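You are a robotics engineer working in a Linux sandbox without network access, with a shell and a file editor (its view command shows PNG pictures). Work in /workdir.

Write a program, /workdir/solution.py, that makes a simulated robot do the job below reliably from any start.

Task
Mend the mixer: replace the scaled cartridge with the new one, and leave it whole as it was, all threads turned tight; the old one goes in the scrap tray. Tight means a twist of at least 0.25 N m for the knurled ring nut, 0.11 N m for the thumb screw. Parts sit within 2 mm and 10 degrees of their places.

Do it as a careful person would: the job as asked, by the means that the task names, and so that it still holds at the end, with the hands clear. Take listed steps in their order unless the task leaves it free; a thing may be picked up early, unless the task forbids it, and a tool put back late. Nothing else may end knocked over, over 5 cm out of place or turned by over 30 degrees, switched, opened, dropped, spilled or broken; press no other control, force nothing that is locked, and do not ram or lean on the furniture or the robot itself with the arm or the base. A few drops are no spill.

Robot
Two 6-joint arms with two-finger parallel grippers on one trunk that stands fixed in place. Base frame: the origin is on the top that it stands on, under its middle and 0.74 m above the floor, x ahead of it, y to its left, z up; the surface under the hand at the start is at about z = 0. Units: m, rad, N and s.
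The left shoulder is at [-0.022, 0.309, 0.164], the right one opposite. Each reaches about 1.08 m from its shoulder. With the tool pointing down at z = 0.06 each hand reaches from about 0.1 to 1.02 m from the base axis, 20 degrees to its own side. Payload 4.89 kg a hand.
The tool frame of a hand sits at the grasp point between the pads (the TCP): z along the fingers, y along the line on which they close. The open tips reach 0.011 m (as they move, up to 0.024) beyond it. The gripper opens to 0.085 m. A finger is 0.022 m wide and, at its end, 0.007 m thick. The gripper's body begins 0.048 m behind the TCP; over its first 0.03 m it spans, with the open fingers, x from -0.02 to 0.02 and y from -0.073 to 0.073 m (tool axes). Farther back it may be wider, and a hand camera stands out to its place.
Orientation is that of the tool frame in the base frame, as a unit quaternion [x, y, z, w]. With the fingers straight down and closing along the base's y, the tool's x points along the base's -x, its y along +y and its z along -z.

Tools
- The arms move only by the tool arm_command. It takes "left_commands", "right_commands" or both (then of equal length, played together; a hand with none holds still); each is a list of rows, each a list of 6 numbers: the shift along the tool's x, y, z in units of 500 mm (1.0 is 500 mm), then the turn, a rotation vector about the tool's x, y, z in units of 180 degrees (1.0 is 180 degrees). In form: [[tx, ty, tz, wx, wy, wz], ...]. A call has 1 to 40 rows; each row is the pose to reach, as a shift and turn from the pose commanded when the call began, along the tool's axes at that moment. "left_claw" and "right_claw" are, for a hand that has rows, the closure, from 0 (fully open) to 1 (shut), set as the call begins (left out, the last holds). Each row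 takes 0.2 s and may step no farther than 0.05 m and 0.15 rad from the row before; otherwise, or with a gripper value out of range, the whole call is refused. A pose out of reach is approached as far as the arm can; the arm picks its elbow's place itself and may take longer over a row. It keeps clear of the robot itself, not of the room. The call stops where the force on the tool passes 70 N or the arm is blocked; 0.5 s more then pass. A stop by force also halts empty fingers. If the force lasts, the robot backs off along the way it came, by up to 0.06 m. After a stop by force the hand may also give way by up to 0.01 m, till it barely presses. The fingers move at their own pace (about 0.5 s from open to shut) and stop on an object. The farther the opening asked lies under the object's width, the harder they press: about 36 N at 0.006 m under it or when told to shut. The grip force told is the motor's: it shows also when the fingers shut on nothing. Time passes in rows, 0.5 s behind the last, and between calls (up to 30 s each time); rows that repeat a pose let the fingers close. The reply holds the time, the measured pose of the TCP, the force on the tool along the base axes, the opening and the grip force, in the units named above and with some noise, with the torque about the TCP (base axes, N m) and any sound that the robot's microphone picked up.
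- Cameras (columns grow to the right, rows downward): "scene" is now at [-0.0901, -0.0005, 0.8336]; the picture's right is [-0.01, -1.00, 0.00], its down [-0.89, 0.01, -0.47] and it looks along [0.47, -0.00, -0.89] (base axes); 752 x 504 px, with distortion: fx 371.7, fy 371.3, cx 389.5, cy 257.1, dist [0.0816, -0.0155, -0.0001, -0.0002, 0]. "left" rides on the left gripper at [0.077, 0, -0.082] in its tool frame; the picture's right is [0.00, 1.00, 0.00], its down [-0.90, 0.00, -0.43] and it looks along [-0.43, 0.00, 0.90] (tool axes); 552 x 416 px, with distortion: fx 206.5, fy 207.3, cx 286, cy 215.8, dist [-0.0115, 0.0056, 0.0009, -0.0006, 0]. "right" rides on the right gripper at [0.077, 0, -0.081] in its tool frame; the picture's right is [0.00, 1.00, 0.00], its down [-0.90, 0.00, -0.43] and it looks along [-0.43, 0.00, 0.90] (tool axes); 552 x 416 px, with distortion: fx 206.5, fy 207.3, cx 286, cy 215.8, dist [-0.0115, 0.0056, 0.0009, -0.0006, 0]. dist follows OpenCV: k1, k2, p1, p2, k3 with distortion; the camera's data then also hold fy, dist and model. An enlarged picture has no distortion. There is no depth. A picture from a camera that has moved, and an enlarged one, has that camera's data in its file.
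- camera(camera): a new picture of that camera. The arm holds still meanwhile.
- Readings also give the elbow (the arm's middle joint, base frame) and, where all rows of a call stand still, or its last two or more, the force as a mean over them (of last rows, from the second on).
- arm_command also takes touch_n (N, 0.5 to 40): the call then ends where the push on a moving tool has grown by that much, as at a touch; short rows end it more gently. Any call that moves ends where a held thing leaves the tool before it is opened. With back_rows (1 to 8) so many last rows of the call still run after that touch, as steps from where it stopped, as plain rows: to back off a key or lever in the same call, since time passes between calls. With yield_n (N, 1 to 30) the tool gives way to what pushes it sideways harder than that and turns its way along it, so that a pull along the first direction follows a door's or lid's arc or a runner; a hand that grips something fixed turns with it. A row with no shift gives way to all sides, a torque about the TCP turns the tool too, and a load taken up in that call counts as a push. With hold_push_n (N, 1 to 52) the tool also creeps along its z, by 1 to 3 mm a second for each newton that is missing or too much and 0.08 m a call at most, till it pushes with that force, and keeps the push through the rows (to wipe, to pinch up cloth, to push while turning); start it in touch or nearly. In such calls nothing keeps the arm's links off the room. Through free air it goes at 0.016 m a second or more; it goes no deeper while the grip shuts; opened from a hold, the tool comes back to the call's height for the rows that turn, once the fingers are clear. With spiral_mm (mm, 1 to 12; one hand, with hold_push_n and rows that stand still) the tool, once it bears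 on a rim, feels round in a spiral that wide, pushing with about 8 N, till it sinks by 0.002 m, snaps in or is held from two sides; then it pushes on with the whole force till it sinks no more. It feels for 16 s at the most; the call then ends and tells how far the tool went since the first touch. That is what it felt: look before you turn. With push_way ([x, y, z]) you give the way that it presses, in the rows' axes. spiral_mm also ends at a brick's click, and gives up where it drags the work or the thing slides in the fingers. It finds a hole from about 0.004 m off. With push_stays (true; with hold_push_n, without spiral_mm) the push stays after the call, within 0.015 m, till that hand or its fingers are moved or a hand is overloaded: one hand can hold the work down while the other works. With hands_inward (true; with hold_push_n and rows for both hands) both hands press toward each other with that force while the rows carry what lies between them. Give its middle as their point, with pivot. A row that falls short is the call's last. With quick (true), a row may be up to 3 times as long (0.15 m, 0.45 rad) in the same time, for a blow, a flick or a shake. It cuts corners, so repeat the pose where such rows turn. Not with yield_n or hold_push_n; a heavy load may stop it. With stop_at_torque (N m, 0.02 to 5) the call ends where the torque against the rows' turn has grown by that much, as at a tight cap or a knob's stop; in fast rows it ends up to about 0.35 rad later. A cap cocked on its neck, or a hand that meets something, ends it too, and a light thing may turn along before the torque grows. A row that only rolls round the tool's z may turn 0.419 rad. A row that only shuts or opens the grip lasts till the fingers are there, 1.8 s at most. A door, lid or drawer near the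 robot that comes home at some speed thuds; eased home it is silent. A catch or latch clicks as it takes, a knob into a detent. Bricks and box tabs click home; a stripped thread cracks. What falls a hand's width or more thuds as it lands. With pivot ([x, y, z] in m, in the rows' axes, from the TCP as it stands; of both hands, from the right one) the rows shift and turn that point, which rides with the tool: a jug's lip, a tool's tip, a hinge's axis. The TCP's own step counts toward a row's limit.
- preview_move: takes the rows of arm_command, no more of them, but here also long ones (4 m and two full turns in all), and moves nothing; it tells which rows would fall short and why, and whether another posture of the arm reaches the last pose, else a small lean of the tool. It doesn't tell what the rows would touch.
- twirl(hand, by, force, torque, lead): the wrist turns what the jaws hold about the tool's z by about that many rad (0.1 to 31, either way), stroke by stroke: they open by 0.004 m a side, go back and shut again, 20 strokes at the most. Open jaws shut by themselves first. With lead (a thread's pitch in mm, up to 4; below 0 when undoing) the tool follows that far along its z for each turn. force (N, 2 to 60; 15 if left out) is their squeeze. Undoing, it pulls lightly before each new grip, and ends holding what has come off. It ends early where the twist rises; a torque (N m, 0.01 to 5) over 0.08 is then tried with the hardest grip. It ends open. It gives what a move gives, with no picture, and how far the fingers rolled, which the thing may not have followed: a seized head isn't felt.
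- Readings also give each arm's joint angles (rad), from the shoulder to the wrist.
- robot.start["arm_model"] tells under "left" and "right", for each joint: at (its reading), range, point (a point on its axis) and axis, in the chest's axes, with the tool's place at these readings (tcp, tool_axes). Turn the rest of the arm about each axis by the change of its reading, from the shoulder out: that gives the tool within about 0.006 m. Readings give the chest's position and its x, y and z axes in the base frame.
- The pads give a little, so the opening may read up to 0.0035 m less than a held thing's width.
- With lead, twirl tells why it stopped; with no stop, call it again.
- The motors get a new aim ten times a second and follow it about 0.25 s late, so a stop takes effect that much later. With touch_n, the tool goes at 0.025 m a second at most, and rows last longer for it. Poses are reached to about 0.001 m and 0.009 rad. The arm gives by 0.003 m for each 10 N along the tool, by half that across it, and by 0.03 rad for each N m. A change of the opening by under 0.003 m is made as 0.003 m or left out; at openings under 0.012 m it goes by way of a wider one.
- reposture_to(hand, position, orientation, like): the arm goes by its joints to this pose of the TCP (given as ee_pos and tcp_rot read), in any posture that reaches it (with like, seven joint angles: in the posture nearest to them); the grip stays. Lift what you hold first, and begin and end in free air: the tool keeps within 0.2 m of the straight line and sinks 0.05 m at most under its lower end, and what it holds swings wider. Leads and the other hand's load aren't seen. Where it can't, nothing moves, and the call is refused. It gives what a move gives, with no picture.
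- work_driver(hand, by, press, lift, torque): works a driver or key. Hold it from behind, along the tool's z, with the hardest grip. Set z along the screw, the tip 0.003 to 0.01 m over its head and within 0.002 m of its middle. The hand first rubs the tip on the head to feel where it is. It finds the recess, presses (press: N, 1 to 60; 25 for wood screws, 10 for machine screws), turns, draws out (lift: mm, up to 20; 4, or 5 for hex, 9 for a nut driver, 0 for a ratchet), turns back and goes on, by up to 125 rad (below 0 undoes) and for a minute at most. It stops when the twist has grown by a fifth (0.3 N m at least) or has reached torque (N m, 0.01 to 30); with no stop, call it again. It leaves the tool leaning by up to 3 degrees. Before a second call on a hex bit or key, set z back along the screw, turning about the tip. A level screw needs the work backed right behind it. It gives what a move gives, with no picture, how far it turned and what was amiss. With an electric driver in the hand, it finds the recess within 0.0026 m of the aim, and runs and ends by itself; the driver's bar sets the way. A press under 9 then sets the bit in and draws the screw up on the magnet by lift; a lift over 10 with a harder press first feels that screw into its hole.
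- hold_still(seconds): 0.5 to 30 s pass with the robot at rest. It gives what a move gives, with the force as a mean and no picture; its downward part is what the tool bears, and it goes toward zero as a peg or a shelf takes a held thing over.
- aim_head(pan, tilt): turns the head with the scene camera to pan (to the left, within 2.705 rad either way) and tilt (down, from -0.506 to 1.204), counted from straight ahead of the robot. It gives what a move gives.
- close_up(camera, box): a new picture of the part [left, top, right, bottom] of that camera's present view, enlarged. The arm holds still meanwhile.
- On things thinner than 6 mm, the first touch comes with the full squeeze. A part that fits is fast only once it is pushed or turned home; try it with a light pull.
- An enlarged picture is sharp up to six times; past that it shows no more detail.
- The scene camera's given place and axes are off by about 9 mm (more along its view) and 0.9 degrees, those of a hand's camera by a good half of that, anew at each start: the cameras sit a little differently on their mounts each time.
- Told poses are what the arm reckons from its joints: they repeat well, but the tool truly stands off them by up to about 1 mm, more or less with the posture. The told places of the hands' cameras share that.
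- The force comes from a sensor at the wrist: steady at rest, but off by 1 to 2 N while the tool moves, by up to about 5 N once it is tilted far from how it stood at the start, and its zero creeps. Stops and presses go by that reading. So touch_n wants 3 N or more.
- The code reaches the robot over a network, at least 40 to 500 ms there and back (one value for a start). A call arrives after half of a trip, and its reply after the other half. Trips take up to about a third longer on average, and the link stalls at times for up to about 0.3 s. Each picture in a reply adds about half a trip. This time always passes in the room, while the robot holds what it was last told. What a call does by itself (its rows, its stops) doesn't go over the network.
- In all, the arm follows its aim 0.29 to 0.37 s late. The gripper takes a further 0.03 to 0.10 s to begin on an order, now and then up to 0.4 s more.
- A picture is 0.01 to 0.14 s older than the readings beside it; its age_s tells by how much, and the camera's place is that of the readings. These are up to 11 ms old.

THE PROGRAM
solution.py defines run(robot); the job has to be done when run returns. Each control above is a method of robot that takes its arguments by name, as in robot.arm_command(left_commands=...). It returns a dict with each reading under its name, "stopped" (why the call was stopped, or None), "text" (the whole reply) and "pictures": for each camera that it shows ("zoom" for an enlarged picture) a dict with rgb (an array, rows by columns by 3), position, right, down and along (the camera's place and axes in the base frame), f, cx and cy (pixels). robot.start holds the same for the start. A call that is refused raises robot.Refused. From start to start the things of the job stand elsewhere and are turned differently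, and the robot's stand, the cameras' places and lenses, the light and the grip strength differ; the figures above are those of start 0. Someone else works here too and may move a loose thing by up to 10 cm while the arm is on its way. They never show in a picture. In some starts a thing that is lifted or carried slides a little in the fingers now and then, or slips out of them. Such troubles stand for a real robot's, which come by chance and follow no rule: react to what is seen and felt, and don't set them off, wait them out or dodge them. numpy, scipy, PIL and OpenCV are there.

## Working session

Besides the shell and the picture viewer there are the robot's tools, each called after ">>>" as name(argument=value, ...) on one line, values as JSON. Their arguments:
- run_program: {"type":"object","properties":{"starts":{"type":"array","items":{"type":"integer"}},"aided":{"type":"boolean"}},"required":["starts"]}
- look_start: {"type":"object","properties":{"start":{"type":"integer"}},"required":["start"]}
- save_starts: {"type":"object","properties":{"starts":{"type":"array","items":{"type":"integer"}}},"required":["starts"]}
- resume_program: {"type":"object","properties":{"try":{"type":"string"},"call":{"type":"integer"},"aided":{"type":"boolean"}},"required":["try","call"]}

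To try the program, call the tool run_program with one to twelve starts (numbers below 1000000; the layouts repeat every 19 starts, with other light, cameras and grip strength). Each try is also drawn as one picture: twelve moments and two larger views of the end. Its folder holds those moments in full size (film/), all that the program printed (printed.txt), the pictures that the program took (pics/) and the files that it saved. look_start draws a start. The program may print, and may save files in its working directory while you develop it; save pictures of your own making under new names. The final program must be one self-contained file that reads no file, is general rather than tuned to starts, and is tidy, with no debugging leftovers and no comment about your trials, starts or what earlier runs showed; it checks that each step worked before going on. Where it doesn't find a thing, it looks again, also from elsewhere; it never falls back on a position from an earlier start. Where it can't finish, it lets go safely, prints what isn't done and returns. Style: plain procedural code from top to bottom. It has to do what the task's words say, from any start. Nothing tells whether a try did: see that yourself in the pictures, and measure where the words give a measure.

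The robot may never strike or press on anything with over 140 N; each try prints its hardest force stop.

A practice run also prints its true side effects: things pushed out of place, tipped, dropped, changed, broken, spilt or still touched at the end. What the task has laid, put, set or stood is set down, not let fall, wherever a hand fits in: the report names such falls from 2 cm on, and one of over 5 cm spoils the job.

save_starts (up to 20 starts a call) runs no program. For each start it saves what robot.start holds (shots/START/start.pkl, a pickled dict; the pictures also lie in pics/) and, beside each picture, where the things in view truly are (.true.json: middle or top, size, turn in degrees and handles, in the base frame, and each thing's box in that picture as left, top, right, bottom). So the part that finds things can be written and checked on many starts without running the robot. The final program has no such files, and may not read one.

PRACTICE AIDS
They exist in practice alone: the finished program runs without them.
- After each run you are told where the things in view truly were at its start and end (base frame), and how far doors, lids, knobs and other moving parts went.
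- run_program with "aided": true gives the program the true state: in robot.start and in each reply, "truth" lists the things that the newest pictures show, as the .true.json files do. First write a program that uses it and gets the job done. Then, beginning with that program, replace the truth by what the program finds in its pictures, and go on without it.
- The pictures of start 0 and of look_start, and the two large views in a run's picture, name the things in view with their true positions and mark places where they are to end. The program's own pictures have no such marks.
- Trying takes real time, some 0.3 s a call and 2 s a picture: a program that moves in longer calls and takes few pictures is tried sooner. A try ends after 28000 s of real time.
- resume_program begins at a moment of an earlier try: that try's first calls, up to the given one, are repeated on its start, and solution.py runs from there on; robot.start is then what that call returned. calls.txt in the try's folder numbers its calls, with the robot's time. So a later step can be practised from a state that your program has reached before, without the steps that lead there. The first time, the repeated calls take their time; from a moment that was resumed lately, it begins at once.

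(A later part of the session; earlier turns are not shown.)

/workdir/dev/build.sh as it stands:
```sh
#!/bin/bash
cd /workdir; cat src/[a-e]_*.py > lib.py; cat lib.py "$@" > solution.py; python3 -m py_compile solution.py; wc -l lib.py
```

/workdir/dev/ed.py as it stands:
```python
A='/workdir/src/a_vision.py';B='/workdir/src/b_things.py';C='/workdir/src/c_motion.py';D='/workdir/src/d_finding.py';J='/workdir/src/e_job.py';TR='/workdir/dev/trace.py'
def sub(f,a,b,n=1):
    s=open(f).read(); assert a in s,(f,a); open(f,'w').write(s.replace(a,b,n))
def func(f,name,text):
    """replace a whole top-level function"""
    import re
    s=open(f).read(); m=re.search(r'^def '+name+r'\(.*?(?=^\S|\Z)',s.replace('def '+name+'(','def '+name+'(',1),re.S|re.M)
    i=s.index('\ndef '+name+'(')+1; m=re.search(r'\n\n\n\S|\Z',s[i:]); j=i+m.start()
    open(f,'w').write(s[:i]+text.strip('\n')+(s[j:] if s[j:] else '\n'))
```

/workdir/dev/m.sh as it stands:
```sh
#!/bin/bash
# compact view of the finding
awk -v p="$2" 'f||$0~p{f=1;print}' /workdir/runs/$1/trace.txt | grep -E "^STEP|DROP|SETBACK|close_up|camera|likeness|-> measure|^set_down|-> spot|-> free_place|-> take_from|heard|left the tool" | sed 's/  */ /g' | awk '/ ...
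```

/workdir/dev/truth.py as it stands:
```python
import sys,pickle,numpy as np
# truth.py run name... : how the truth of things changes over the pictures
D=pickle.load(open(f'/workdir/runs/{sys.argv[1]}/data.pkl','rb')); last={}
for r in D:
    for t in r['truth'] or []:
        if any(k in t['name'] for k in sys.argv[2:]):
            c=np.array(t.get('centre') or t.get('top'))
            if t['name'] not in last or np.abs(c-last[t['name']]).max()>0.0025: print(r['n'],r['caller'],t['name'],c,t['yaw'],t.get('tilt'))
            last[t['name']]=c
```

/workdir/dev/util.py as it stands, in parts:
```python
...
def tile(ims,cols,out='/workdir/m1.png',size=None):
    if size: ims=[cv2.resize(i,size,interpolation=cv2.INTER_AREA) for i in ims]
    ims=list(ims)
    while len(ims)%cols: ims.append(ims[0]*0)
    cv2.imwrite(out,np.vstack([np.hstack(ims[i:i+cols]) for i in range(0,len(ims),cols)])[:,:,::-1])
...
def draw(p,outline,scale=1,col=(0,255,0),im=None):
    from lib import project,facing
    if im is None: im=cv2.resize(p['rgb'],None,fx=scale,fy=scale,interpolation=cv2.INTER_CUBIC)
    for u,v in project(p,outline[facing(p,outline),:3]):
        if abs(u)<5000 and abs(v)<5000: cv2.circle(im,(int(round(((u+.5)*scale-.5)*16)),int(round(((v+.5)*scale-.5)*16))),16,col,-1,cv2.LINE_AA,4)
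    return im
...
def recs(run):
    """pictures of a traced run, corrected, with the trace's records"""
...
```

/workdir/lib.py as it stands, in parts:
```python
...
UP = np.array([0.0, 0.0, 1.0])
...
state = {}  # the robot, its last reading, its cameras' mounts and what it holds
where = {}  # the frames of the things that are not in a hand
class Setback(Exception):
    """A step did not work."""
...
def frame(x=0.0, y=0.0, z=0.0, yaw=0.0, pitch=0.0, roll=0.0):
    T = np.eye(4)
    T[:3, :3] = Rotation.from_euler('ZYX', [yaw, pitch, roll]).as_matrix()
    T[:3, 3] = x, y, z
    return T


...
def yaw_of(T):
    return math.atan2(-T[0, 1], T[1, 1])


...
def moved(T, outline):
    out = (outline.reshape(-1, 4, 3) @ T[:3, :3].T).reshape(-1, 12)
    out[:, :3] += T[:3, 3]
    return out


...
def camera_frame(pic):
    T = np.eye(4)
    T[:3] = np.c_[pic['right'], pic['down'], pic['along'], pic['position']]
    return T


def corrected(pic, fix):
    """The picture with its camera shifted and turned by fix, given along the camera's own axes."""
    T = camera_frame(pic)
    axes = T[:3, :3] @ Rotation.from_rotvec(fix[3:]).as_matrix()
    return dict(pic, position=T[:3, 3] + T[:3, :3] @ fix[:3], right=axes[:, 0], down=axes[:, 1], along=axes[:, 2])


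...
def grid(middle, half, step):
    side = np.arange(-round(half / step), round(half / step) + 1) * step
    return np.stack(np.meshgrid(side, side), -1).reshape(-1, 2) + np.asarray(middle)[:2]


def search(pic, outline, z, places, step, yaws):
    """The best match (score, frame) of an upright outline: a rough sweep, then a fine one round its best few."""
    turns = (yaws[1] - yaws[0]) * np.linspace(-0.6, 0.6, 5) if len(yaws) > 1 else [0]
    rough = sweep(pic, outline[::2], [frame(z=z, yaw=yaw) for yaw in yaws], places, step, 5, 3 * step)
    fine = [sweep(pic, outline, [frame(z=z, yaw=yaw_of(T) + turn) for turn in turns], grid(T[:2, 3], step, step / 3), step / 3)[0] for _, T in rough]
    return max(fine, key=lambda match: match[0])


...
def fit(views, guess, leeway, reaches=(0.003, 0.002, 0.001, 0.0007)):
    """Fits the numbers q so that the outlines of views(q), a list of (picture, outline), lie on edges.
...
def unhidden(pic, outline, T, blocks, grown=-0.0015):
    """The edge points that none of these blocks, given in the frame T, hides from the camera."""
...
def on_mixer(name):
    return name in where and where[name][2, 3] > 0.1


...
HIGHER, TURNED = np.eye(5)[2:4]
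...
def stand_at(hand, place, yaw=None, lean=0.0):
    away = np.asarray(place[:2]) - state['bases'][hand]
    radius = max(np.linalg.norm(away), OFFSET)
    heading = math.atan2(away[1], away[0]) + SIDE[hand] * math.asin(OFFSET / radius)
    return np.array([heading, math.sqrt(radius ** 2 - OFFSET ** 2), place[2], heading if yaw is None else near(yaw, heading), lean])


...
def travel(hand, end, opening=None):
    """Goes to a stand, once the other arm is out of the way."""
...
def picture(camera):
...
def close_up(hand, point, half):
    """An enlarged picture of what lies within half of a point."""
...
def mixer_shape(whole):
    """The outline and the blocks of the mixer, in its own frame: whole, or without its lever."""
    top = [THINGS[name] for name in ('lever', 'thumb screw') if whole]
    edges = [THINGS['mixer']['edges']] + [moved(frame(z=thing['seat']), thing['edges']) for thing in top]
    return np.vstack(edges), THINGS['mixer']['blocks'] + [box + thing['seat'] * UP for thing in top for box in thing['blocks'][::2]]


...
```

View /workdir/m1.png

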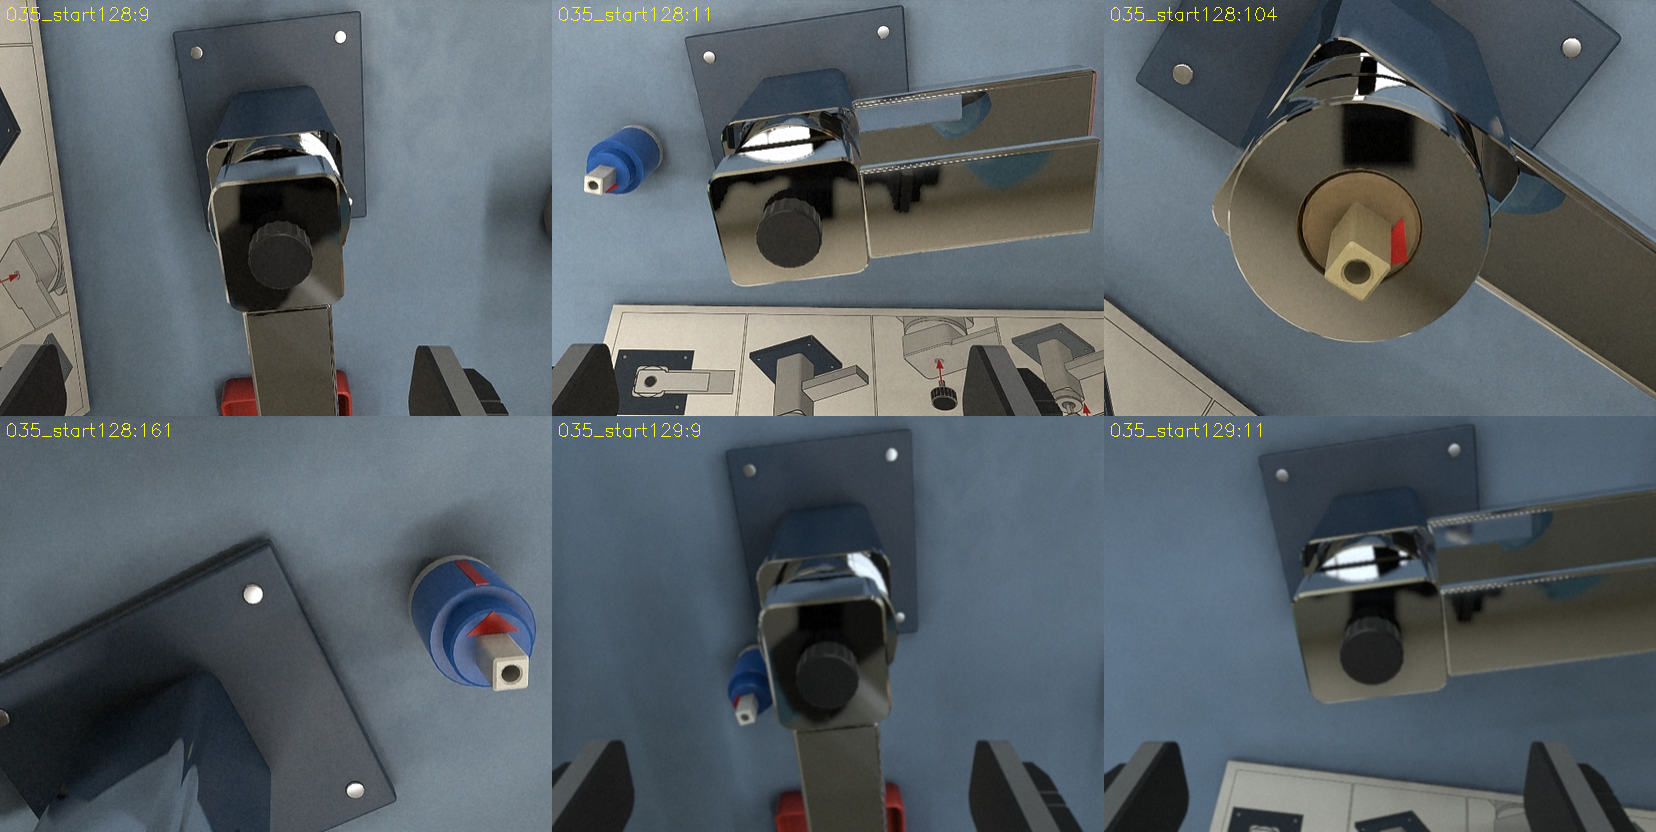

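```bash
cd /workdir && cat dev/util.py && cat > dev/e25.py <<'EOF'
import sys,os,time; sys.path.insert(0,'/workdir/dev')
from util import *
from lib import *
np.set_printoptions(precision=4, suppress=True, linewidth=200)
run=sys.argv[1]
R=[r for r in recs(run) if r['caller'] and r['caller'][0]=='align_camera'][:5]
pics=[r['pic'] for r in R[1:]]
t=R[0]['true']['thumb screw']['centre']; print(t, [r['n'] for r in R])
edges,blocks=mixer_shape(True)
T=frame(t[0],t[1],0,math.pi/2)
shown = [edges[unhidden(pic, moved(T, edges), T, blocks)] for pic in pics]
rng=np.random.default_rng(0)
for k in range(14):
    g=rng.normal(size=6)*[0.005,0.005,0.008,0.015,0.015,0.015]*(k>0)
    q, share = fit(lambda q: [(corrected(pic, q[:6]), moved(frame(q[6], q[7], 0, q[8]), part)) for pic, part in zip(pics, shown)],
                   [*g] + [*T[:2, 3], yaw_of(T)], [0.004, 0.004, 0.01, 0.01, 0.01, 0.01, 0.01, 0.01, 0.05], (0.008, 0.005, 0.003, 0.002, 0.001, 0.001))
    print(q,round(share,2))
EOF
python3 dev/e25.py 035_start128; for r in runs/034_* runs/035_*; do grep -B1 -E -- "-> align_camera" $r/trace.txt | grep -- "-> fit" ; done
```

```text
import json,glob,cv2,numpy as np,sys
def load(f):
    p=json.load(open(f[:-4]+'.json'))
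    for k in ('position','right','down','along','dist'):
        if k in p: p[k]=np.array(p[k],float)
    p['rgb']=cv2.imread(f)[:,:,::-1].copy(); p['file']=f
    return p
def pics(run,kind='*'):
    d=sorted(glob.glob(f'/workdir/runs/{run}*'))[0]
    return [load(f) for f in sorted(glob.glob(f'{d}/pics/*_{kind}.png'))]
def pic(run,n):
    d=sorted(glob.glob(f'/workdir/runs/{run}*'))[0]
    return load(glob.glob(f'{d}/pics/{n:03d}_*.png')[0])
def tile(ims,cols,out='/workdir/m1.png',size=None):
    if size: ims=[cv2.resize(i,size,interpolation=cv2.INTER_AREA) for i in ims]
    ims=list(ims)
    while len(ims)%cols: ims.append(ims[0]*0)
    cv2.imwrite(out,np.vstack([np.hstack(ims[i:i+cols]) for i in range(0,len(ims),cols)])[:,:,::-1])
sys.path.insert(0,'/workdir')
def draw(p,outline,scale=1,col=(0,255,0),im=None):
    from lib import project,facing
    if im is None: im=cv2.resize(p['rgb'],None,fx=scale,fy=scale,interpolation=cv2.INTER_CUBIC)
    for u,v in project(p,outline[facing(p,outline),:3]):
        if abs(u)<5000 and abs(v)<5000: cv2.circle(im,(int(round(((u+.5)*scale-.5)*16)),int(round(((v+.5)*scale-.5)*16))),16,col,-1,cv2.LINE_AA,4)
    return im
import pickle
def recs(run):
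    """pictures of a traced run, corrected, with the trace's records"""
    from lib import corrected
    d=sorted(glob.glob(f'/workdir/runs/{run}*'))[0]
    D=pickle.load(open(d+'/data.pkl','rb'))
    F=[f for f in sorted(glob.glob(d+'/pics/*.png')) if not f.split('/')[-1].startswith('000')]
    assert len(F)==len(D),(len(F),len(D))
    for r,f in zip(D,F):
        p=load(f); r['raw']=p; r['pic']=corrected(p,r['fixes'].get(r['camera'],np.zeros(6)))
        if 'seen' in r: r['pic']=dict(r['seen'],rgb=p['rgb'])
        r['true']={t['name']:t for t in r['truth'] or []}
    return D
[0.245, -0.08, 0.199] [7, 9, 11, 13, 15]
[ 0.011   0.0006  0.001   0.0077 -0.0224 -0.0164  0.246  -0.0781  1.5758] 0.36
[ 0.0132 -0.0003  0.004  -0.0186 -0.023  -0.0104  0.2456 -0.0796  1.5471] 0.29
[-0.0086  0.0004 -0.0072 -0.005  -0.0085 -0.0065  0.2448 -0.0786  1.5781] 0.27
[ 0.009   0.001   0.0011  0.0083 -0.0217 -0.0042  0.246  -0.0778  1.5614] 0.35
[ 0.0137 -0.0004 -0.0049  0.003  -0.0207 -0.0094  0.2448 -0.0793  1.5648] 0.51
[-0.0079  0.001  -0.0007  0.0102  0.0239  0.0165  0.2446 -0.079   1.5625] 0.31
[-0.0004  0.0012  0.0093  0.0185 -0.0203  0.0202  0.2459 -0.0785  1.561 ] 0.26
[ 0.0096 -0.0047 -0.0053 -0.0231  0.0023  0.0172  0.2449 -0.0792  1.5463] 0.52
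[ 0.0097  0.001  -0.0044 -0.0283  0.0058  0.0123  0.2447 -0.0794  1.5579] 0.37
[-0.0041  0.0019 -0.0025  0.0045 -0.0187 -0.0124  0.2454 -0.0783  1.5552] 0.27
[ 0.0037  0.0013  0.0225  0.0367  0.0054 -0.0055  0.2462 -0.0786  1.581 ] 0.37
[ 0.011   0.0142 -0.0003  0.0004  0.0052  0.0109  0.2441 -0.0787  1.5654] 0.32
[ 0.0096 -0.0058  0.0005 -0.0313 -0.0008  0.0149  0.2451 -0.0794  1.5381] 0.46
[ 0.0001  0.0164  0.003   0.0103  0.003  -0.0107  0.2446 -0.0806  1.6036] 0.25
   -> fit ([ 0.0009 -0.0002 -0.0109 -0.0063 -0.0031 -0.0014  0.2445 -0.1308  1.5742], 0.6844) 
   -> fit ([-0.0041 -0.0019 -0.0085  0.0082  0.0008  0.0033  0.2951 -0.0799  1.5758], 0.6782) 
   -> fit ([-0.0032 -0.0006  0.0107  0.0107 -0.0034  0.0011  0.2452  0.0199  1.5744], 0.6942) 
   -> fit ([-0.0064 -0.0014 -0.0061  0.005   0.0004  0.0035  0.2451 -0.1295  1.576 ], 0.6480) 
   -> fit ([ 0.0013  0.001   0.0165  0.0037  0.002   0.0009  0.295  -0.1797  1.5724], 0.6834) 
   -> fit ([-0.006  -0.0013  0.0085 -0.0016 -0.0008  0.0025  0.145  -0.0304  1.5683], 0.6709) 
   -> fit ([ 0.0045 -0.0014  0.0095 -0.0132 -0.0007 -0.002   0.2445  0.0203  1.5744], 0.7304) 
   -> fit ([ 0.0015 -0.      0.0016  0.0054  0.0031  0.0013  0.1946 -0.0292  1.5708], 0.7183) 
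   -> fit ([-0.0036  0.0012 -0.0031 -0.0055  0.0008  0.003   0.1951 -0.18    1.5696], 0.6937) 
   -> fit ([ 0.0026 -0.0017 -0.0044  0.0005 -0.0054 -0.0032  0.2948 -0.0792  1.5763], 0.7158) 
   -> fit ([ 0.0012 -0.004  -0.0057 -0.0076 -0.0024 -0.0017  0.2946  0.0196  1.5719], 0.7402) 
   -> fit ([-0.0033 -0.0006  0.0018  0.0038  0.0101  0.0067  0.2949 -0.0802  1.5709], 0.7455) 
   -> fit ([-0.002   0.003   0.0074  0.0019 -0.0082 -0.0029  0.2955 -0.1805  1.5685], 0.6800) 
   -> fit ([ 0.      0.0006 -0.0089 -0.0125 -0.003  -0.0012  0.1943 -0.1294  1.5723], 0.7484) 
   -> fit ([-0.0035  0.0009  0.0054 -0.0003 -0.0005  0.0012  0.2445  0.0197  1.5732], 0.6991) 
   -> fit ([-0.002  -0.0009  0.004  -0.0083  0.0008  0.0018  0.246   0.0199  1.5653], 0.6460) 
   -> fit ([ 0.0014  0.0012 -0.0001 -0.0119  0.0057  0.002   0.2451 -0.1298  1.5767], 0.6320) 
   -> fit ([-0.0038  0.0012 -0.0093  0.     -0.0003  0.0034  0.2445 -0.0801  1.5628], 0.7046) 
   -> fit ([ 0.      0.0041 -0.0028  0.0067  0.0029  0.0026  0.2451 -0.0802  1.5695], 0.6386) 
   -> fit ([ 0.0099  0.0013  0.003   0.0111 -0.0211 -0.0149  0.2467 -0.0778  1.5736], 0.3650) 
   -> fit ([ 0.0073  0.001  -0.0086 -0.0091 -0.0011 -0.0038  0.296  -0.13    1.5745], 0.6159) 
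   -> fit ([-0.0001 -0.001  -0.0003  0.0069 -0.0113 -0.0053  0.2449 -0.1297  1.5747], 0.6495) 
   -> fit ([ 0.0002 -0.001   0.0023  0.0064 -0.0031 -0.0001  0.2458 -0.1288  1.5693], 0.6743) 
   -> fit ([-0.0007  0.0021  0.0075 -0.0048 -0.0016  0.0008  0.2948 -0.0797  1.5787], 0.7577) 
   -> fit ([ 0.0036 -0.0042  0.0042 -0.0049  0.0047  0.0008  0.2449  0.02    1.5731], 0.7332) 
   -> fit ([ 0.0008  0.0063  0.0073  0.0044  0.0024 -0.0003  0.245  -0.13    1.5773], 0.7179) 
   -> fit ([ 0.0012 -0.0035  0.0092  0.0051  0.0101  0.0043  0.2462 -0.1299  1.571 ], 0.5708) 
   -> fit ([-0.     -0.0001  0.0064  0.008  -0.0009  0.0003  0.2947 -0.1801  1.5777], 0.7155) 
```

```bash
cd /workdir && cat > dev/e25.py <<'EOF'
import sys,os,time; sys.path.insert(0,'/workdir/dev')
from util import *
from lib import *
np.set_printoptions(precision=4, suppress=True, linewidth=200)
run=sys.argv[1]
R=[r for r in recs(run) if r['caller'] and r['caller'][0]=='align_camera'][:5]
pics=[r['pic'] for r in R[1:]]
t=R[0]['true']['thumb screw']['centre']; print(t, [r['n'] for r in R])
edges,blocks=mixer_shape(True)
T=frame(t[0],t[1],0,math.pi/2)
shown = [edges[unhidden(pic, moved(T, edges), T, blocks)] for pic in pics]
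rng=np.random.default_rng(0)
best=(0,)
views=lambda q: [(corrected(pic, q[:6]), moved(frame(q[6], q[7], 0, q[8]), part)) for pic, part in zip(pics, shown)]
for k in range(40):
    g=rng.normal(size=6)*[0.003,0.003,0.01,0.01,0.01,0.003]+[0.01,-0.002,-0.004,0,0,0]
    q, share = fit(views,
                   [*g] + [*T[:2, 3], yaw_of(T)], [0.004, 0.004, 0.01, 0.01, 0.01, 0.005, 0.01, 0.01, 0.05], (0.005, 0.003, 0.002, 0.001, 0.001))
    if share>best[0]: best=(share,q); print(q,round(share,2))
tile([draw(p,e,1.5) for p,e in views(best[1])],2)
EOF
python3 dev/e25.py 035_start128
```

```text
[0.245, -0.08, 0.199] [7, 9, 11, 13, 15]
[ 0.0093 -0.0007 -0.0068  0.0031  0.0054  0.0024  0.2444 -0.0794  1.5628] 0.73
[ 0.0093 -0.0007 -0.0067  0.0033  0.0053  0.0026  0.2444 -0.0794  1.5624] 0.73
```

View /workdir/m1.png

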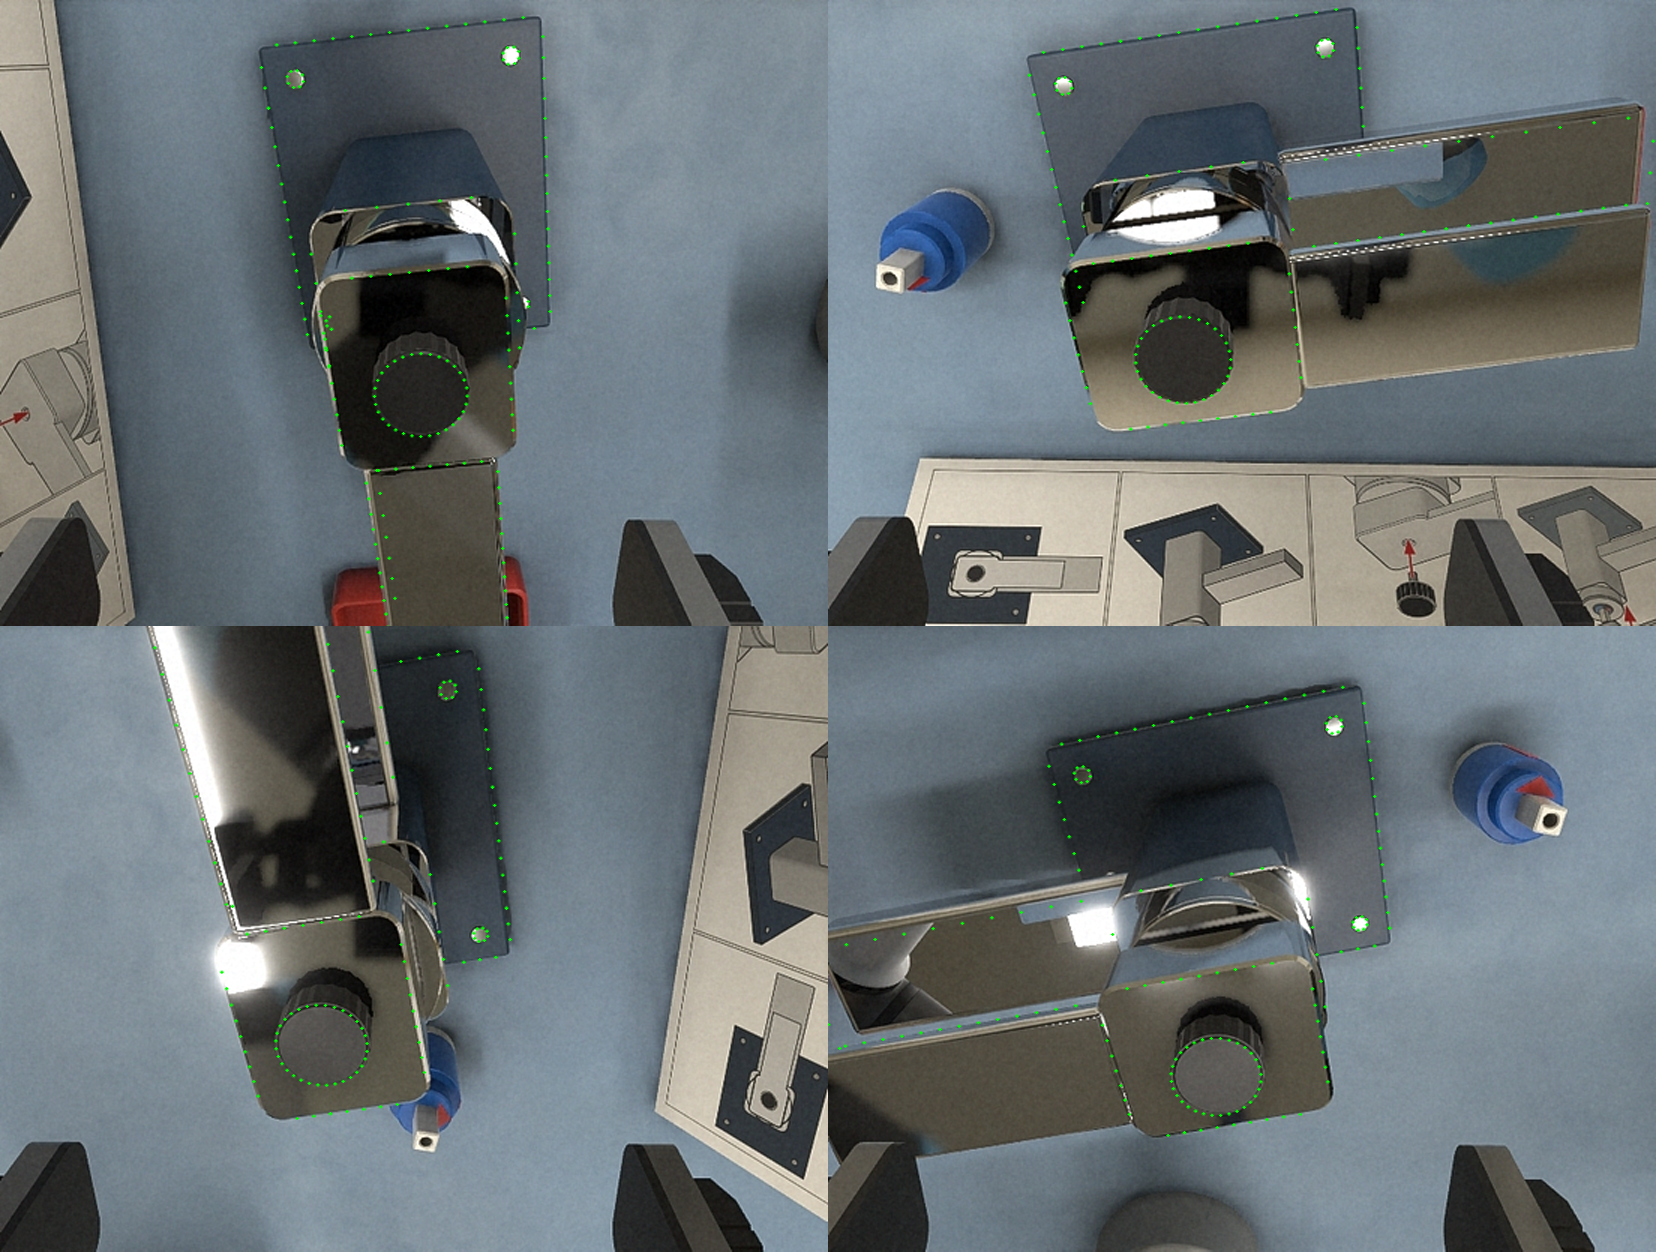

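```bash
cd /workdir && cat > /tmp/e.py <<'EOF'
import sys; sys.path.insert(0,'/workdir/dev')
from ed import *
func(D,'align_camera','''
def reconcile(pics, T, edges, blocks):
    """The camera's fix and the mixer's frame that make pictures from all round agree, and the share of the outline found."""
    places = np.array([search(pic, edges, 0, grid(T[:2, 3], 0.027, 0.003), 0.003, [yaw_of(T)])[1][:3, 3] for pic in pics])
    T = frame(*places.mean(0), yaw_of(T))
    shift = np.mean([(T[:3, 3] - place) @ camera_frame(pic)[:3, :3] for pic, place in zip(pics, places)], 0)
    shown = [edges[unhidden(pic, moved(T, edges), T, blocks)] for pic in pics]
    fits = [fit(lambda q: [(corrected(pic, q[:6]), moved(frame(q[6], q[7], 0, q[8]), part)) for pic, part in zip(pics, shown)],
                [*(shift + depth * UP), 0, 0, 0, *T[:2, 3], yaw_of(T)], [0.004, 0.004, 0.01, 0.01, 0.01, 0.005, 0.01, 0.01, 0.05], (reach, 0.003, 0.002, 0.001, 0.001))
            for depth in (-0.016, 0, 0.016) for reach in (0.004, 0.008)]
    q, share = max(fits, key=lambda entry: entry[1])
    return q[:6], frame(q[6], q[7], 0, q[8]), share


def align_camera(hand):
    """Looks at the mixer from four sides, which tells both how the hand's camera sits and where the mixer stands."""
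    edges, blocks = mixer_shape(on_mixer('lever'))
    T, pics = where['mixer'], []
    travel(hand, stand_at(hand, T[:3, 3] + 0.34 * UP) + 2.4 * TURNED, 0.085)
    score, T = search(picture(hand), edges, 0, grid(T[:2, 3], 0.06, 0.006), 0.006, yaw_of(T) + np.radians([-8, 0, 8]))
    if score < 0.2:
        raise Setback('the mixer is not where it seemed to be')
    for turn in (2.4, 0.8, -0.8, -2.4):
        travel(hand, stand_at(hand, T[:3, 3] + 0.275 * UP) + turn * TURNED)
        pics.append(close_up(hand, T[:3, 3] + 0.16 * UP, 0.085))
    fix, T, share = reconcile(pics, T, edges, blocks)
    state['fixes'][hand] = state['fixes'][hand] + fix
    if share < 0.5:
        raise Setback('the pictures of the mixer do not agree')
    state['aligned'].add(hand)
    return T
''')
EOF
python3 /tmp/e.py && dev/build.sh dev/trace.py && cat > dev/e26.py <<'EOF'
import sys,os,time; sys.path.insert(0,'/workdir/dev')
from util import *
from lib import *
np.set_printoptions(precision=4, suppress=True, linewidth=200)
rng=np.random.default_rng(int(sys.argv[1]))
for d in sorted(glob.glob('/workdir/runs/'+sys.argv[2])):
    run=d.split('/')[-1]
    R=[r for r in recs(run) if r['caller'] and r['caller'][0]=='align_camera'][:5]
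    pics=[r['pic'] for r in R[1:]]
    t=R[0]['true']['thumb screw']['centre']
    edges,blocks=mixer_shape(True)
    t0=time.time()
    fix,T,share=reconcile(pics,frame(t[0]+0.008,t[1]+0.003,0,math.pi/2),edges,blocks)
    print(run,fix,np.round((T[:2,3]-t[:2])*1000,1),round(math.degrees(yaw_of(T)),1),round(share,2),round(time.time()-t0,1),end=' | ')
    for k in range(4):
        e=rng.normal(size=6)*[0.004,0.004,0.008,0.008,0.008,0.003]*1.7
        f2,T2,s2=reconcile([corrected(corrected(p,fix),-e) for p in pics],frame(t[0]+rng.normal()*0.007,t[1]+rng.normal()*0.007,0,math.pi/2+rng.normal()*0.03),edges,blocks)
        print(round(s2,2), '' if s2>share-0.05 else (e,f2-e),end=' ')
    print(flush=True)
EOF
python3 dev/e26.py 0 '034*' > /tmp/a.txt & python3 dev/e26.py 1 '035*' > /tmp/b.txt; wait; cat /tmp/a.txt /tmp/b.txt
```

```text
1402 lib.py
034_start111 [ 0.001  -0.0002 -0.0109 -0.0062 -0.0036 -0.0003] [-0.5 -0.8] 90.1 0.69 2.0 | 0.69  0.69  0.69  0.69  
034_start112 [-0.0044 -0.0027 -0.009   0.0055  0.0022  0.0007] [0.2 0.1] 90.4 0.71 1.2 | 0.71  0.68  0.71  0.72  
034_start113 [-0.0033 -0.0007  0.0107  0.0106 -0.0027 -0.0002] [ 0.2 -0.1] 90.3 0.7 1.2 | 0.6 (array([ 0.0068, -0.0042,  0.0248, -0.018 , -0.009 ,  0.0048]), array([-0.0001,  0.009 ,  0.0021,  0.0254,  0.001 , -0.0056])) 0.68  0.7  0.66  
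034_start114 [-0.0068 -0.0022 -0.0068  0.0022  0.0023  0.0003] [0.2 0.5] 90.4 0.65 2.0 | 0.64  0.65  0.65  0.63  
034_start115 [0.0013 0.001  0.0165 0.0037 0.0023 0.0003] [-0.   0.3] 90.1 0.68 1.6 | 0.69  0.68  0.68  0.69  
034_start116 [-0.0062 -0.0013  0.0084 -0.0018  0.0003  0.    ] [-0.  -0.4] 90.0 0.67 1.5 | 0.68  0.68  0.67  0.66  
034_start117 [ 0.0047 -0.0013  0.0095 -0.013  -0.0016 -0.0001] [-0.5  0.3] 90.1 0.73 1.2 | 0.76  0.73  0.37 (array([-0.0085, -0.008 , -0.0241, -0.0131, -0.0422, -0.0058]), array([-0.0021,  0.0068,  0.0087,  0.0253,  0.0116,  0.0014])) 0.75  
034_start118 [ 0.0015 -0.      0.0016  0.0054  0.0034  0.0006] [-0.4  0.9] 90.0 0.72 1.7 | 0.71  0.72  0.68  0.71  
034_start119 [-0.0038  0.0012 -0.0031 -0.0055  0.002   0.0005] [ 0.1 -0. ] 90.1 0.7 1.2 | 0.69  0.19 (array([ 0.002 , -0.0086,  0.0113,  0.0164,  0.0087,  0.0028]), array([-0.0149,  0.0076,  0.0056, -0.0146,  0.0147,  0.0015])) 0.69  0.7  
034_start120 [ 0.0028 -0.0016 -0.0043  0.0009 -0.0068 -0.0008] [-0.2  0.9] 90.2 0.73 1.2 | 0.71  0.72  0.69  0.7  
034_start121 [ 0.0014 -0.004  -0.0057 -0.0076 -0.0031 -0.0004] [-0.4 -0.4] 90.0 0.75 1.2 | 0.75  0.75  0.74  0.75  
034_start122 [-0.0037 -0.0006  0.0017  0.0038  0.0124  0.002 ] [-0.1 -0.2] 90.3 0.75 1.2 | 0.73  0.73  0.76  0.76  
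035_start123 [-0.0019  0.0029  0.0073  0.0018 -0.0088 -0.0014] [ 0.5 -0.5] 89.8 0.69 1.5 | 0.69  0.68  0.68  0.68  
035_start124 [ 0.0001  0.0006 -0.009  -0.0125 -0.0034 -0.0003] [-0.7  0.6] 90.0 0.75 1.4 | 0.73  0.75  0.73  0.75  
035_start125 [-0.0036  0.0009  0.0053 -0.0004  0.0001 -0.    ] [-0.5 -0.3] 90.2 0.7 1.2 | 0.7  0.71  0.69  0.69  
035_start126 [ 0.0014  0.0012  0.     -0.0119  0.006   0.0008] [0.1 0.2] 90.4 0.64 1.2 | 0.62  0.63  0.64  0.64  
035_start127 [-0.004   0.0014 -0.0092  0.0004  0.0012  0.0005] [-0.5 -0. ] 89.7 0.72 1.8 | 0.7  0.71  0.71  0.71  
035_start128 [ 0.0091 -0.0007 -0.0068  0.0032  0.0063  0.0007] [-0.6  0.6] 89.6 0.72 1.2 | 0.72  0.73  0.34 (array([ 0.0037, -0.0072,  0.0249,  0.0275, -0.0145,  0.0019]), array([ 0.0014,  0.0145,  0.0027,  0.0143,  0.0016, -0.0037])) 0.72  
035_start129 [ 0.0077  0.0011 -0.0083 -0.0088 -0.0034 -0.0004] [1.  0.1] 90.0 0.62 1.2 | 0.62  0.63  0.63  0.62  
035_start130 [ 0.0001 -0.0011 -0.0005  0.0068 -0.0126 -0.0019] [-0.1  0.2] 90.0 0.66 1.2 | 0.66  0.63  0.56 (array([-0.0043,  0.0023, -0.0334,  0.0422, -0.0095, -0.0037]), array([-0.0011, -0.0055, -0.0005, -0.0391,  0.0072,  0.0044])) 0.64  
035_start131 [-0.0008  0.0021  0.0076 -0.0046 -0.0013  0.0001] [-0.2  0.3] 90.5 0.76 1.4 | 0.77  0.76  0.73  0.74  
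035_start132 [ 0.0036 -0.0042  0.0042 -0.005   0.0046  0.0009] [-0.1  0. ] 90.1 0.73 1.2 | 0.74  0.73  0.73  0.73  
035_start133 [0.0008 0.0063 0.0074 0.0045 0.0022 0.0002] [-0.  0.] 90.3 0.72 1.1 | 0.72  0.72  0.72  0.7  
035_start134 [ 0.     -0.0002  0.0064  0.008  -0.001   0.0001] [-0.3 -0.1] 90.4 0.72 1.3 | 0.71  0.72  0.71  0.71  
```

```bash
cd /workdir && for r in 125 127 133; do grep -B1 -E -- "-> align_camera|SETBACK in align" runs/035_start$r/trace.txt | grep -- "-> fit"; done; dev/m.sh 035_start125 'STEP take off the shroud' 70;  python3 dev/truth.py 035_start125 shroud 'new cart'
```

```text
   -> fit ([-0.0035  0.0009  0.0054 -0.0003 -0.0005  0.0012  0.2445  0.0197  1.5732], 0.6991) 
   -> fit ([-0.002  -0.0009  0.004  -0.0083  0.0008  0.0018  0.246   0.0199  1.5653], 0.6460) 
   -> fit ([-0.0038  0.0012 -0.0093  0.     -0.0003  0.0034  0.2445 -0.0801  1.5628], 0.7046) 
   -> fit ([ 0.      0.0041 -0.0028  0.0067  0.0029  0.0026  0.2451 -0.0802  1.5695], 0.6386) 
   -> fit ([ 0.0008  0.0063  0.0073  0.0044  0.0024 -0.0003  0.245  -0.13    1.5773], 0.7179) 
   -> fit ([ 0.0012 -0.0035  0.0092  0.0051  0.0101  0.0043  0.2462 -0.1299  1.571 ], 0.5708) 

STEP take off the shroud
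 #67 t=175.6 arm touch_n=40 n=4 p=[244.3 19.6 186.9] y=42.5 F=[-0.4, -0.1, -0.3] Tz=-0.01 w=0.058 g=31.0 heard: pop
 #69 camera scene chrome shroud:[245 20 222]y-90t0  -> spot True scrap tray <[262.5 307.7 0. ] yaw -90.0 tilt 0.0>  -> spot True new cartridge <[ 152.5 -150.3 0. ] yaw -0.0 tilt 0.0>
 -> free_place <[ 20. -180. 0.] yaw 56.8 tilt 0.0> 
set_down left
DROP shroud <[191.8 -55.7 235.6] yaw 79.0 tilt 0.4> [('set_down', 'left')]
 #73 t=183.9 arm n=3 claw=0.224 p=[ 125.4 -118.1 202. ] y=21.4 F=[-0.4, 0.4, 0.0] Tz=-0.02 w=0.0659 g=0.1 heard: thud
 SETBACK in set_down the shroud slipped out of the fingers
 #78 camera scene chrome shroud:[ 153 -116 30]y14t114  -> spot True shroud on edge <[156.7 -99. 0. ] yaw -103.0 tilt 0.0>
 #81  chrome shroud:[ 153 -116 30]y14t114 L0.1276 L0.1738 L0.1208   False   -> spot True shroud on edge <[172.8 -88.8 0. ] yaw 66.0 tilt 0.0>
 #84  chrome shroud:[ 153 -116 30]y14t114 L0.1250 L0.3250 L0.0889   False   -> spot True shroud on edge <[142.3 -97. 0. ] yaw -96.0 tilt 0.0>
 #87  chrome shroud:[ 153 -116 30]y14t114 L0.1752 L0.1822 L0.1014   False 
 #90 camera left chrome shroud:[ 153 -116 30]y14t114  -> spot True shroud on edge <[-82.6 170.5 0. ] yaw 30.0 tilt 0.0>
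 #93  chrome shroud:[ 153 -116 30]y14t114 L0.0839 L0.1726 L0.0673   False   -> spot True shroud on edge <[-74.6 156.5 0. ] yaw 30.0 tilt 0.0>
 #96  chrome shroud:[ 153 -116 30]y14t114 L0.0871 L0.2009 L0.0664   False   -> spot True shroud on edge <[-66.6 144.5 0. ] yaw 30.0 tilt 0.0>
 #99  chrome shroud:[ 153 -116 30]y14t114 L0.0894 L0.2531 L0.0557   False 
 #102 camera left chrome shroud:[ 153 -116 30]y14t114  -> spot True shroud on edge <[305. 13.8 0. ] yaw 176.0 tilt 0.0>
 #105  chrome shroud:[ 153 -116 30]y14t114 L0.1053 L0.2354 L0.0976   False   -> spot True shroud on edge <[299. 56.2 0. ] yaw -3.0 tilt 0.0>
 #108  chrome shroud:[ 153 -116 30]y14t114 L0.1765 L0.5145 L0.1780   True shroud on edge <[285.7 81.1 8.4] yaw -90.1 tilt 1.9>
STEP take off the ring nut
 #130 camera scene knurled ring nut:[245 20 225]y113t0  -> spot True scrap tray <[262.5 307.7 0. ] yaw -90.0 tilt 0.0>  -> spot True new cartridge <[ 150.5 -152.3 0. ] yaw -0.0 tilt 0.0>
 -> free_place <[ 40. -180. 0.] yaw -11.7 tilt 0.0> 
set_down left
 #134  knurled ring nut:[ 41 -180 51]y11t0  IH <[ 1.6 -0.3 23. ] yaw 22.7 tilt 0.2> world <[ 39.4 -180.9 45.1] yaw -11.3 tilt 0.4>
STEP put the old cartridge in the scrap tray
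DROP old cartridge <[244.8 20.2 160.2] yaw 90.1 tilt 0.0> [('take_from_mixer', 'old cartridge')]
 SETBACK in take_from_mixer the old cartridge slipped out of the fingers
 #147  scaled cartridge:[245 20 157]y-104t0 L0.4939  _on_mixer (<[244.6 19.8 116.7] yaw 89.0 tilt 0.5>, 0.4939) 
 #153 camera scene scaled cartridge:[245 20 219]y-104t1  -> spot True scrap tray <[260.5 307.7 0. ] yaw -90.0 tilt 0.0>  -> spot True new cartridge <[ 150.5 -152.3 0. ] yaw -0.0 tilt 0.0>
 #156 camera left scaled cartridge:[261 293 124]y-145t0  -> spot True scrap tray <[258.5 309.7 0. ] yaw -90.0 tilt 0.0>
set_down left
 #159  scaled cartridge:[259 295 89]y-144t0  IH <[ 0.1 -0.1 79.1] yaw -42.3 tilt 0.5> world <[258.2 294.5 47.5] yaw 44.9 tilt 0.1>
 #163  scaled cartridge:[260 295 46]y-140t0 L0.7094 L0.2691   True old cartridge <[258.7 294.5 5.8] yaw 40.1 tilt 0.5>
STEP fit the new cartridge
 #166  new cartridge:[ 150 -153 42]y-18t0 L0.5134 L0.3344   True new cartridge <[ 148.9 -152.6 0. ] yaw 162.1 tilt 0.0>
 -> take_from_table True 
 #172  new cartridge:[245 20 222]y-90t0  IH <[ 0.7 -0.3 77.7] yaw 130.7 tilt 0.3> world <[245.2 20.7 180.2] yaw 89.6 tilt 0.3>
 #178  new cartridge:[245 20 153]y-90t0 L0.5539  _on_mixer (<[244.7 19.9 111.5] yaw 90.2 tilt 0.3>, 0.5539) 
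STEP fit the ring nut and turn it tight
 #181  knurled ring nut:[ 42 -180 7]y11t0 L0.8327 L0.2255 L0.4290   True ring nut <[ 41.8 -179.8 0.1] yaw -0.9 tilt 0.0>
DROP ring nut <[ 41.9 -179.4 12.3] yaw -0.9 tilt 0.1> [('take_from_table', 'left', 'ring nut')]
 SETBACK in take_from_table the ring nut slipped out of the fingers
 #190 camera scene knurled ring nut:[ 42 -181 7]y11t0  -> spot True ring nut <[ 44. -178. 0.] yaw -0.0 tilt 0.0>
 #193  knurled ring nut:[ 42 -181 7]y11t0 L0.8604 L0.0831 L0.5015   True ring nut <[ 41.4 -180.6 0. ] yaw -0.9 tilt 0.0>
 #196  knurled ring nut:[ 42 -181 7]y11t0 L0.8600 L0.1430 L0.4398   True ring nut <[ 41.2 -180.9 0.1] yaw -0.8 tilt 0.0>
 -> take_from_table True 
 #203  knurled ring nut:[244 21 214]y79t0  IH <[ 0.4 -0.3 23.3] yaw 45.2 tilt 0.0> world <[244.6 20.2 207.4] yaw 67.8 tilt 0.1>
 #227  knurled ring nut:[245 20 158]y63t0 L0.6471  _on_mixer (<[244. 19.9 152.4] yaw 90.1 tilt 0.4>, 0.6471) 
STEP fit the shroud
 -> take_from_table False 
align_camera right
 #230 camera right 
 #232 close_up right 
 #234 close_up right 
 #236 close_up right 
 #238 close_up right 
 -> align_camera <[246. 19.9 0. ] yaw 89.7 tilt 0.0> 
 -> take_from_table False 
 -> take_from_table False 
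 -> take_from_table False 
 -> take_from_table False 
 -> take_from_table False 
 -> take_from_table False 
 -> take_from_table False 
STEP get the hands clear
4 None new cartridge [ 0.15  -0.153  0.042] -18.0 0
4 None chrome shroud [0.245 0.02  0.161] -90.0 0
69 None chrome shroud [0.245 0.02  0.222] -90.0 0
78 ('seek', 'shroud') chrome shroud [ 0.153 -0.116  0.03 ] 14.0 114
172 ('measure_in_hand',) new cartridge [0.245 0.02  0.222] -90.0 0
172 ('measure_in_hand',) chrome shroud [ 0.152 -0.133  0.011] 32.0 180
178 ('measure_on_mixer', 'left', 'new cartridge') new cartridge [0.245 0.02  0.153] -90.0 0
```

```bash
cd /workdir && for r in runs/03*; do [ -f $r/trace.txt ] && awk -v r=${r#runs/} '/^DROP/{d=NR} /slipped out/{ if (NR-d>4 && NR-s>3) print r, prev " || " $0; s=NR} {prev=$0}' $r/trace.txt; done | sed 's/  */ /g; s/SETBACK in//; s/slipped out of the fingers//; s/F=.*Tz=[-0-9.]*//' | cut -c1-220
```

```text
030_start103 #113 t=257.9 arm n=22 p=[344.5 116. 247.1] y=-62.8  w=0.0 g=21.1 row 12: the held thing left the tool heard: thud ||  set_down the old cartridge 
031_start108 #84 t=192.6 arm n=12 p=[419.3 260.6 69.4] y=-93.7  w=0.0 g=21.6 row 10: the held thing left the tool ||  set_down the shroud fake 
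032_start107 #86 t=182.9 arm n=40 p=[400.1 289.4 149.5] y=88.5 l=3  w=0.0 g=26.8 row 29: the held thing left the tool heard: thud ||  set_down the shroud fake 
034_start111 #111 t=251.4 arm n=4 p=[ 244.8 -130.5 251.2] y=-148.1  w=0.0 g=22.3 row 4: the held thing left the tool ||  take_from_mixer the old cartridge 
034_start113 #153 t=378.4 arm n=26 p=[200.6 -70.4 240.4] y=5.3  w=0.0 g=25.3 row 22: the held thing left the tool ||  slide_on the ring nut 
035_start123 #151 t=365.7 arm n=26 p=[ 431.6 -286.7 187.2] y=64.5  w=0.0 g=23.6 row 5: the held thing left the tool ||  slide_on the new cartridge 
035_start126 #214 t=503.1 arm n=27 p=[487.4 267.2 321.9] y=-70.0  w=0.0 g=27.9 row 10: the held thing left the tool heard: thud ||  slide_on the ring nut 
035_start127 #130 t=335.7 arm n=24 p=[560.6 260.2 206.4] y=-2.9  w=0.0 g=29.1 row 19: the held thing left the tool heard: thud ||  set_down the ring nut 
035_start130 #103 t=248.3 arm n=4 p=[ 244.6 -130. 242.2] y=102.3  w=0.0 g=28.6 row 4: the held thing left the tool ||  take_from_mixer the ring nut 
035_start130 #192 t=440.6 arm n=29 p=[550. 105.1 300.6] y=-130.3  w=0.0 g=27.0 row 8: the held thing left the tool heard: thud ||  slide_on the ring nut 
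035_start133 #196 t=447.5 arm n=22 p=[402.4 36.9 56.1] y=-13.9  w=0.0 g=25.7 row 1: the held thing left the tool ||  slide_on the ring nut 
```

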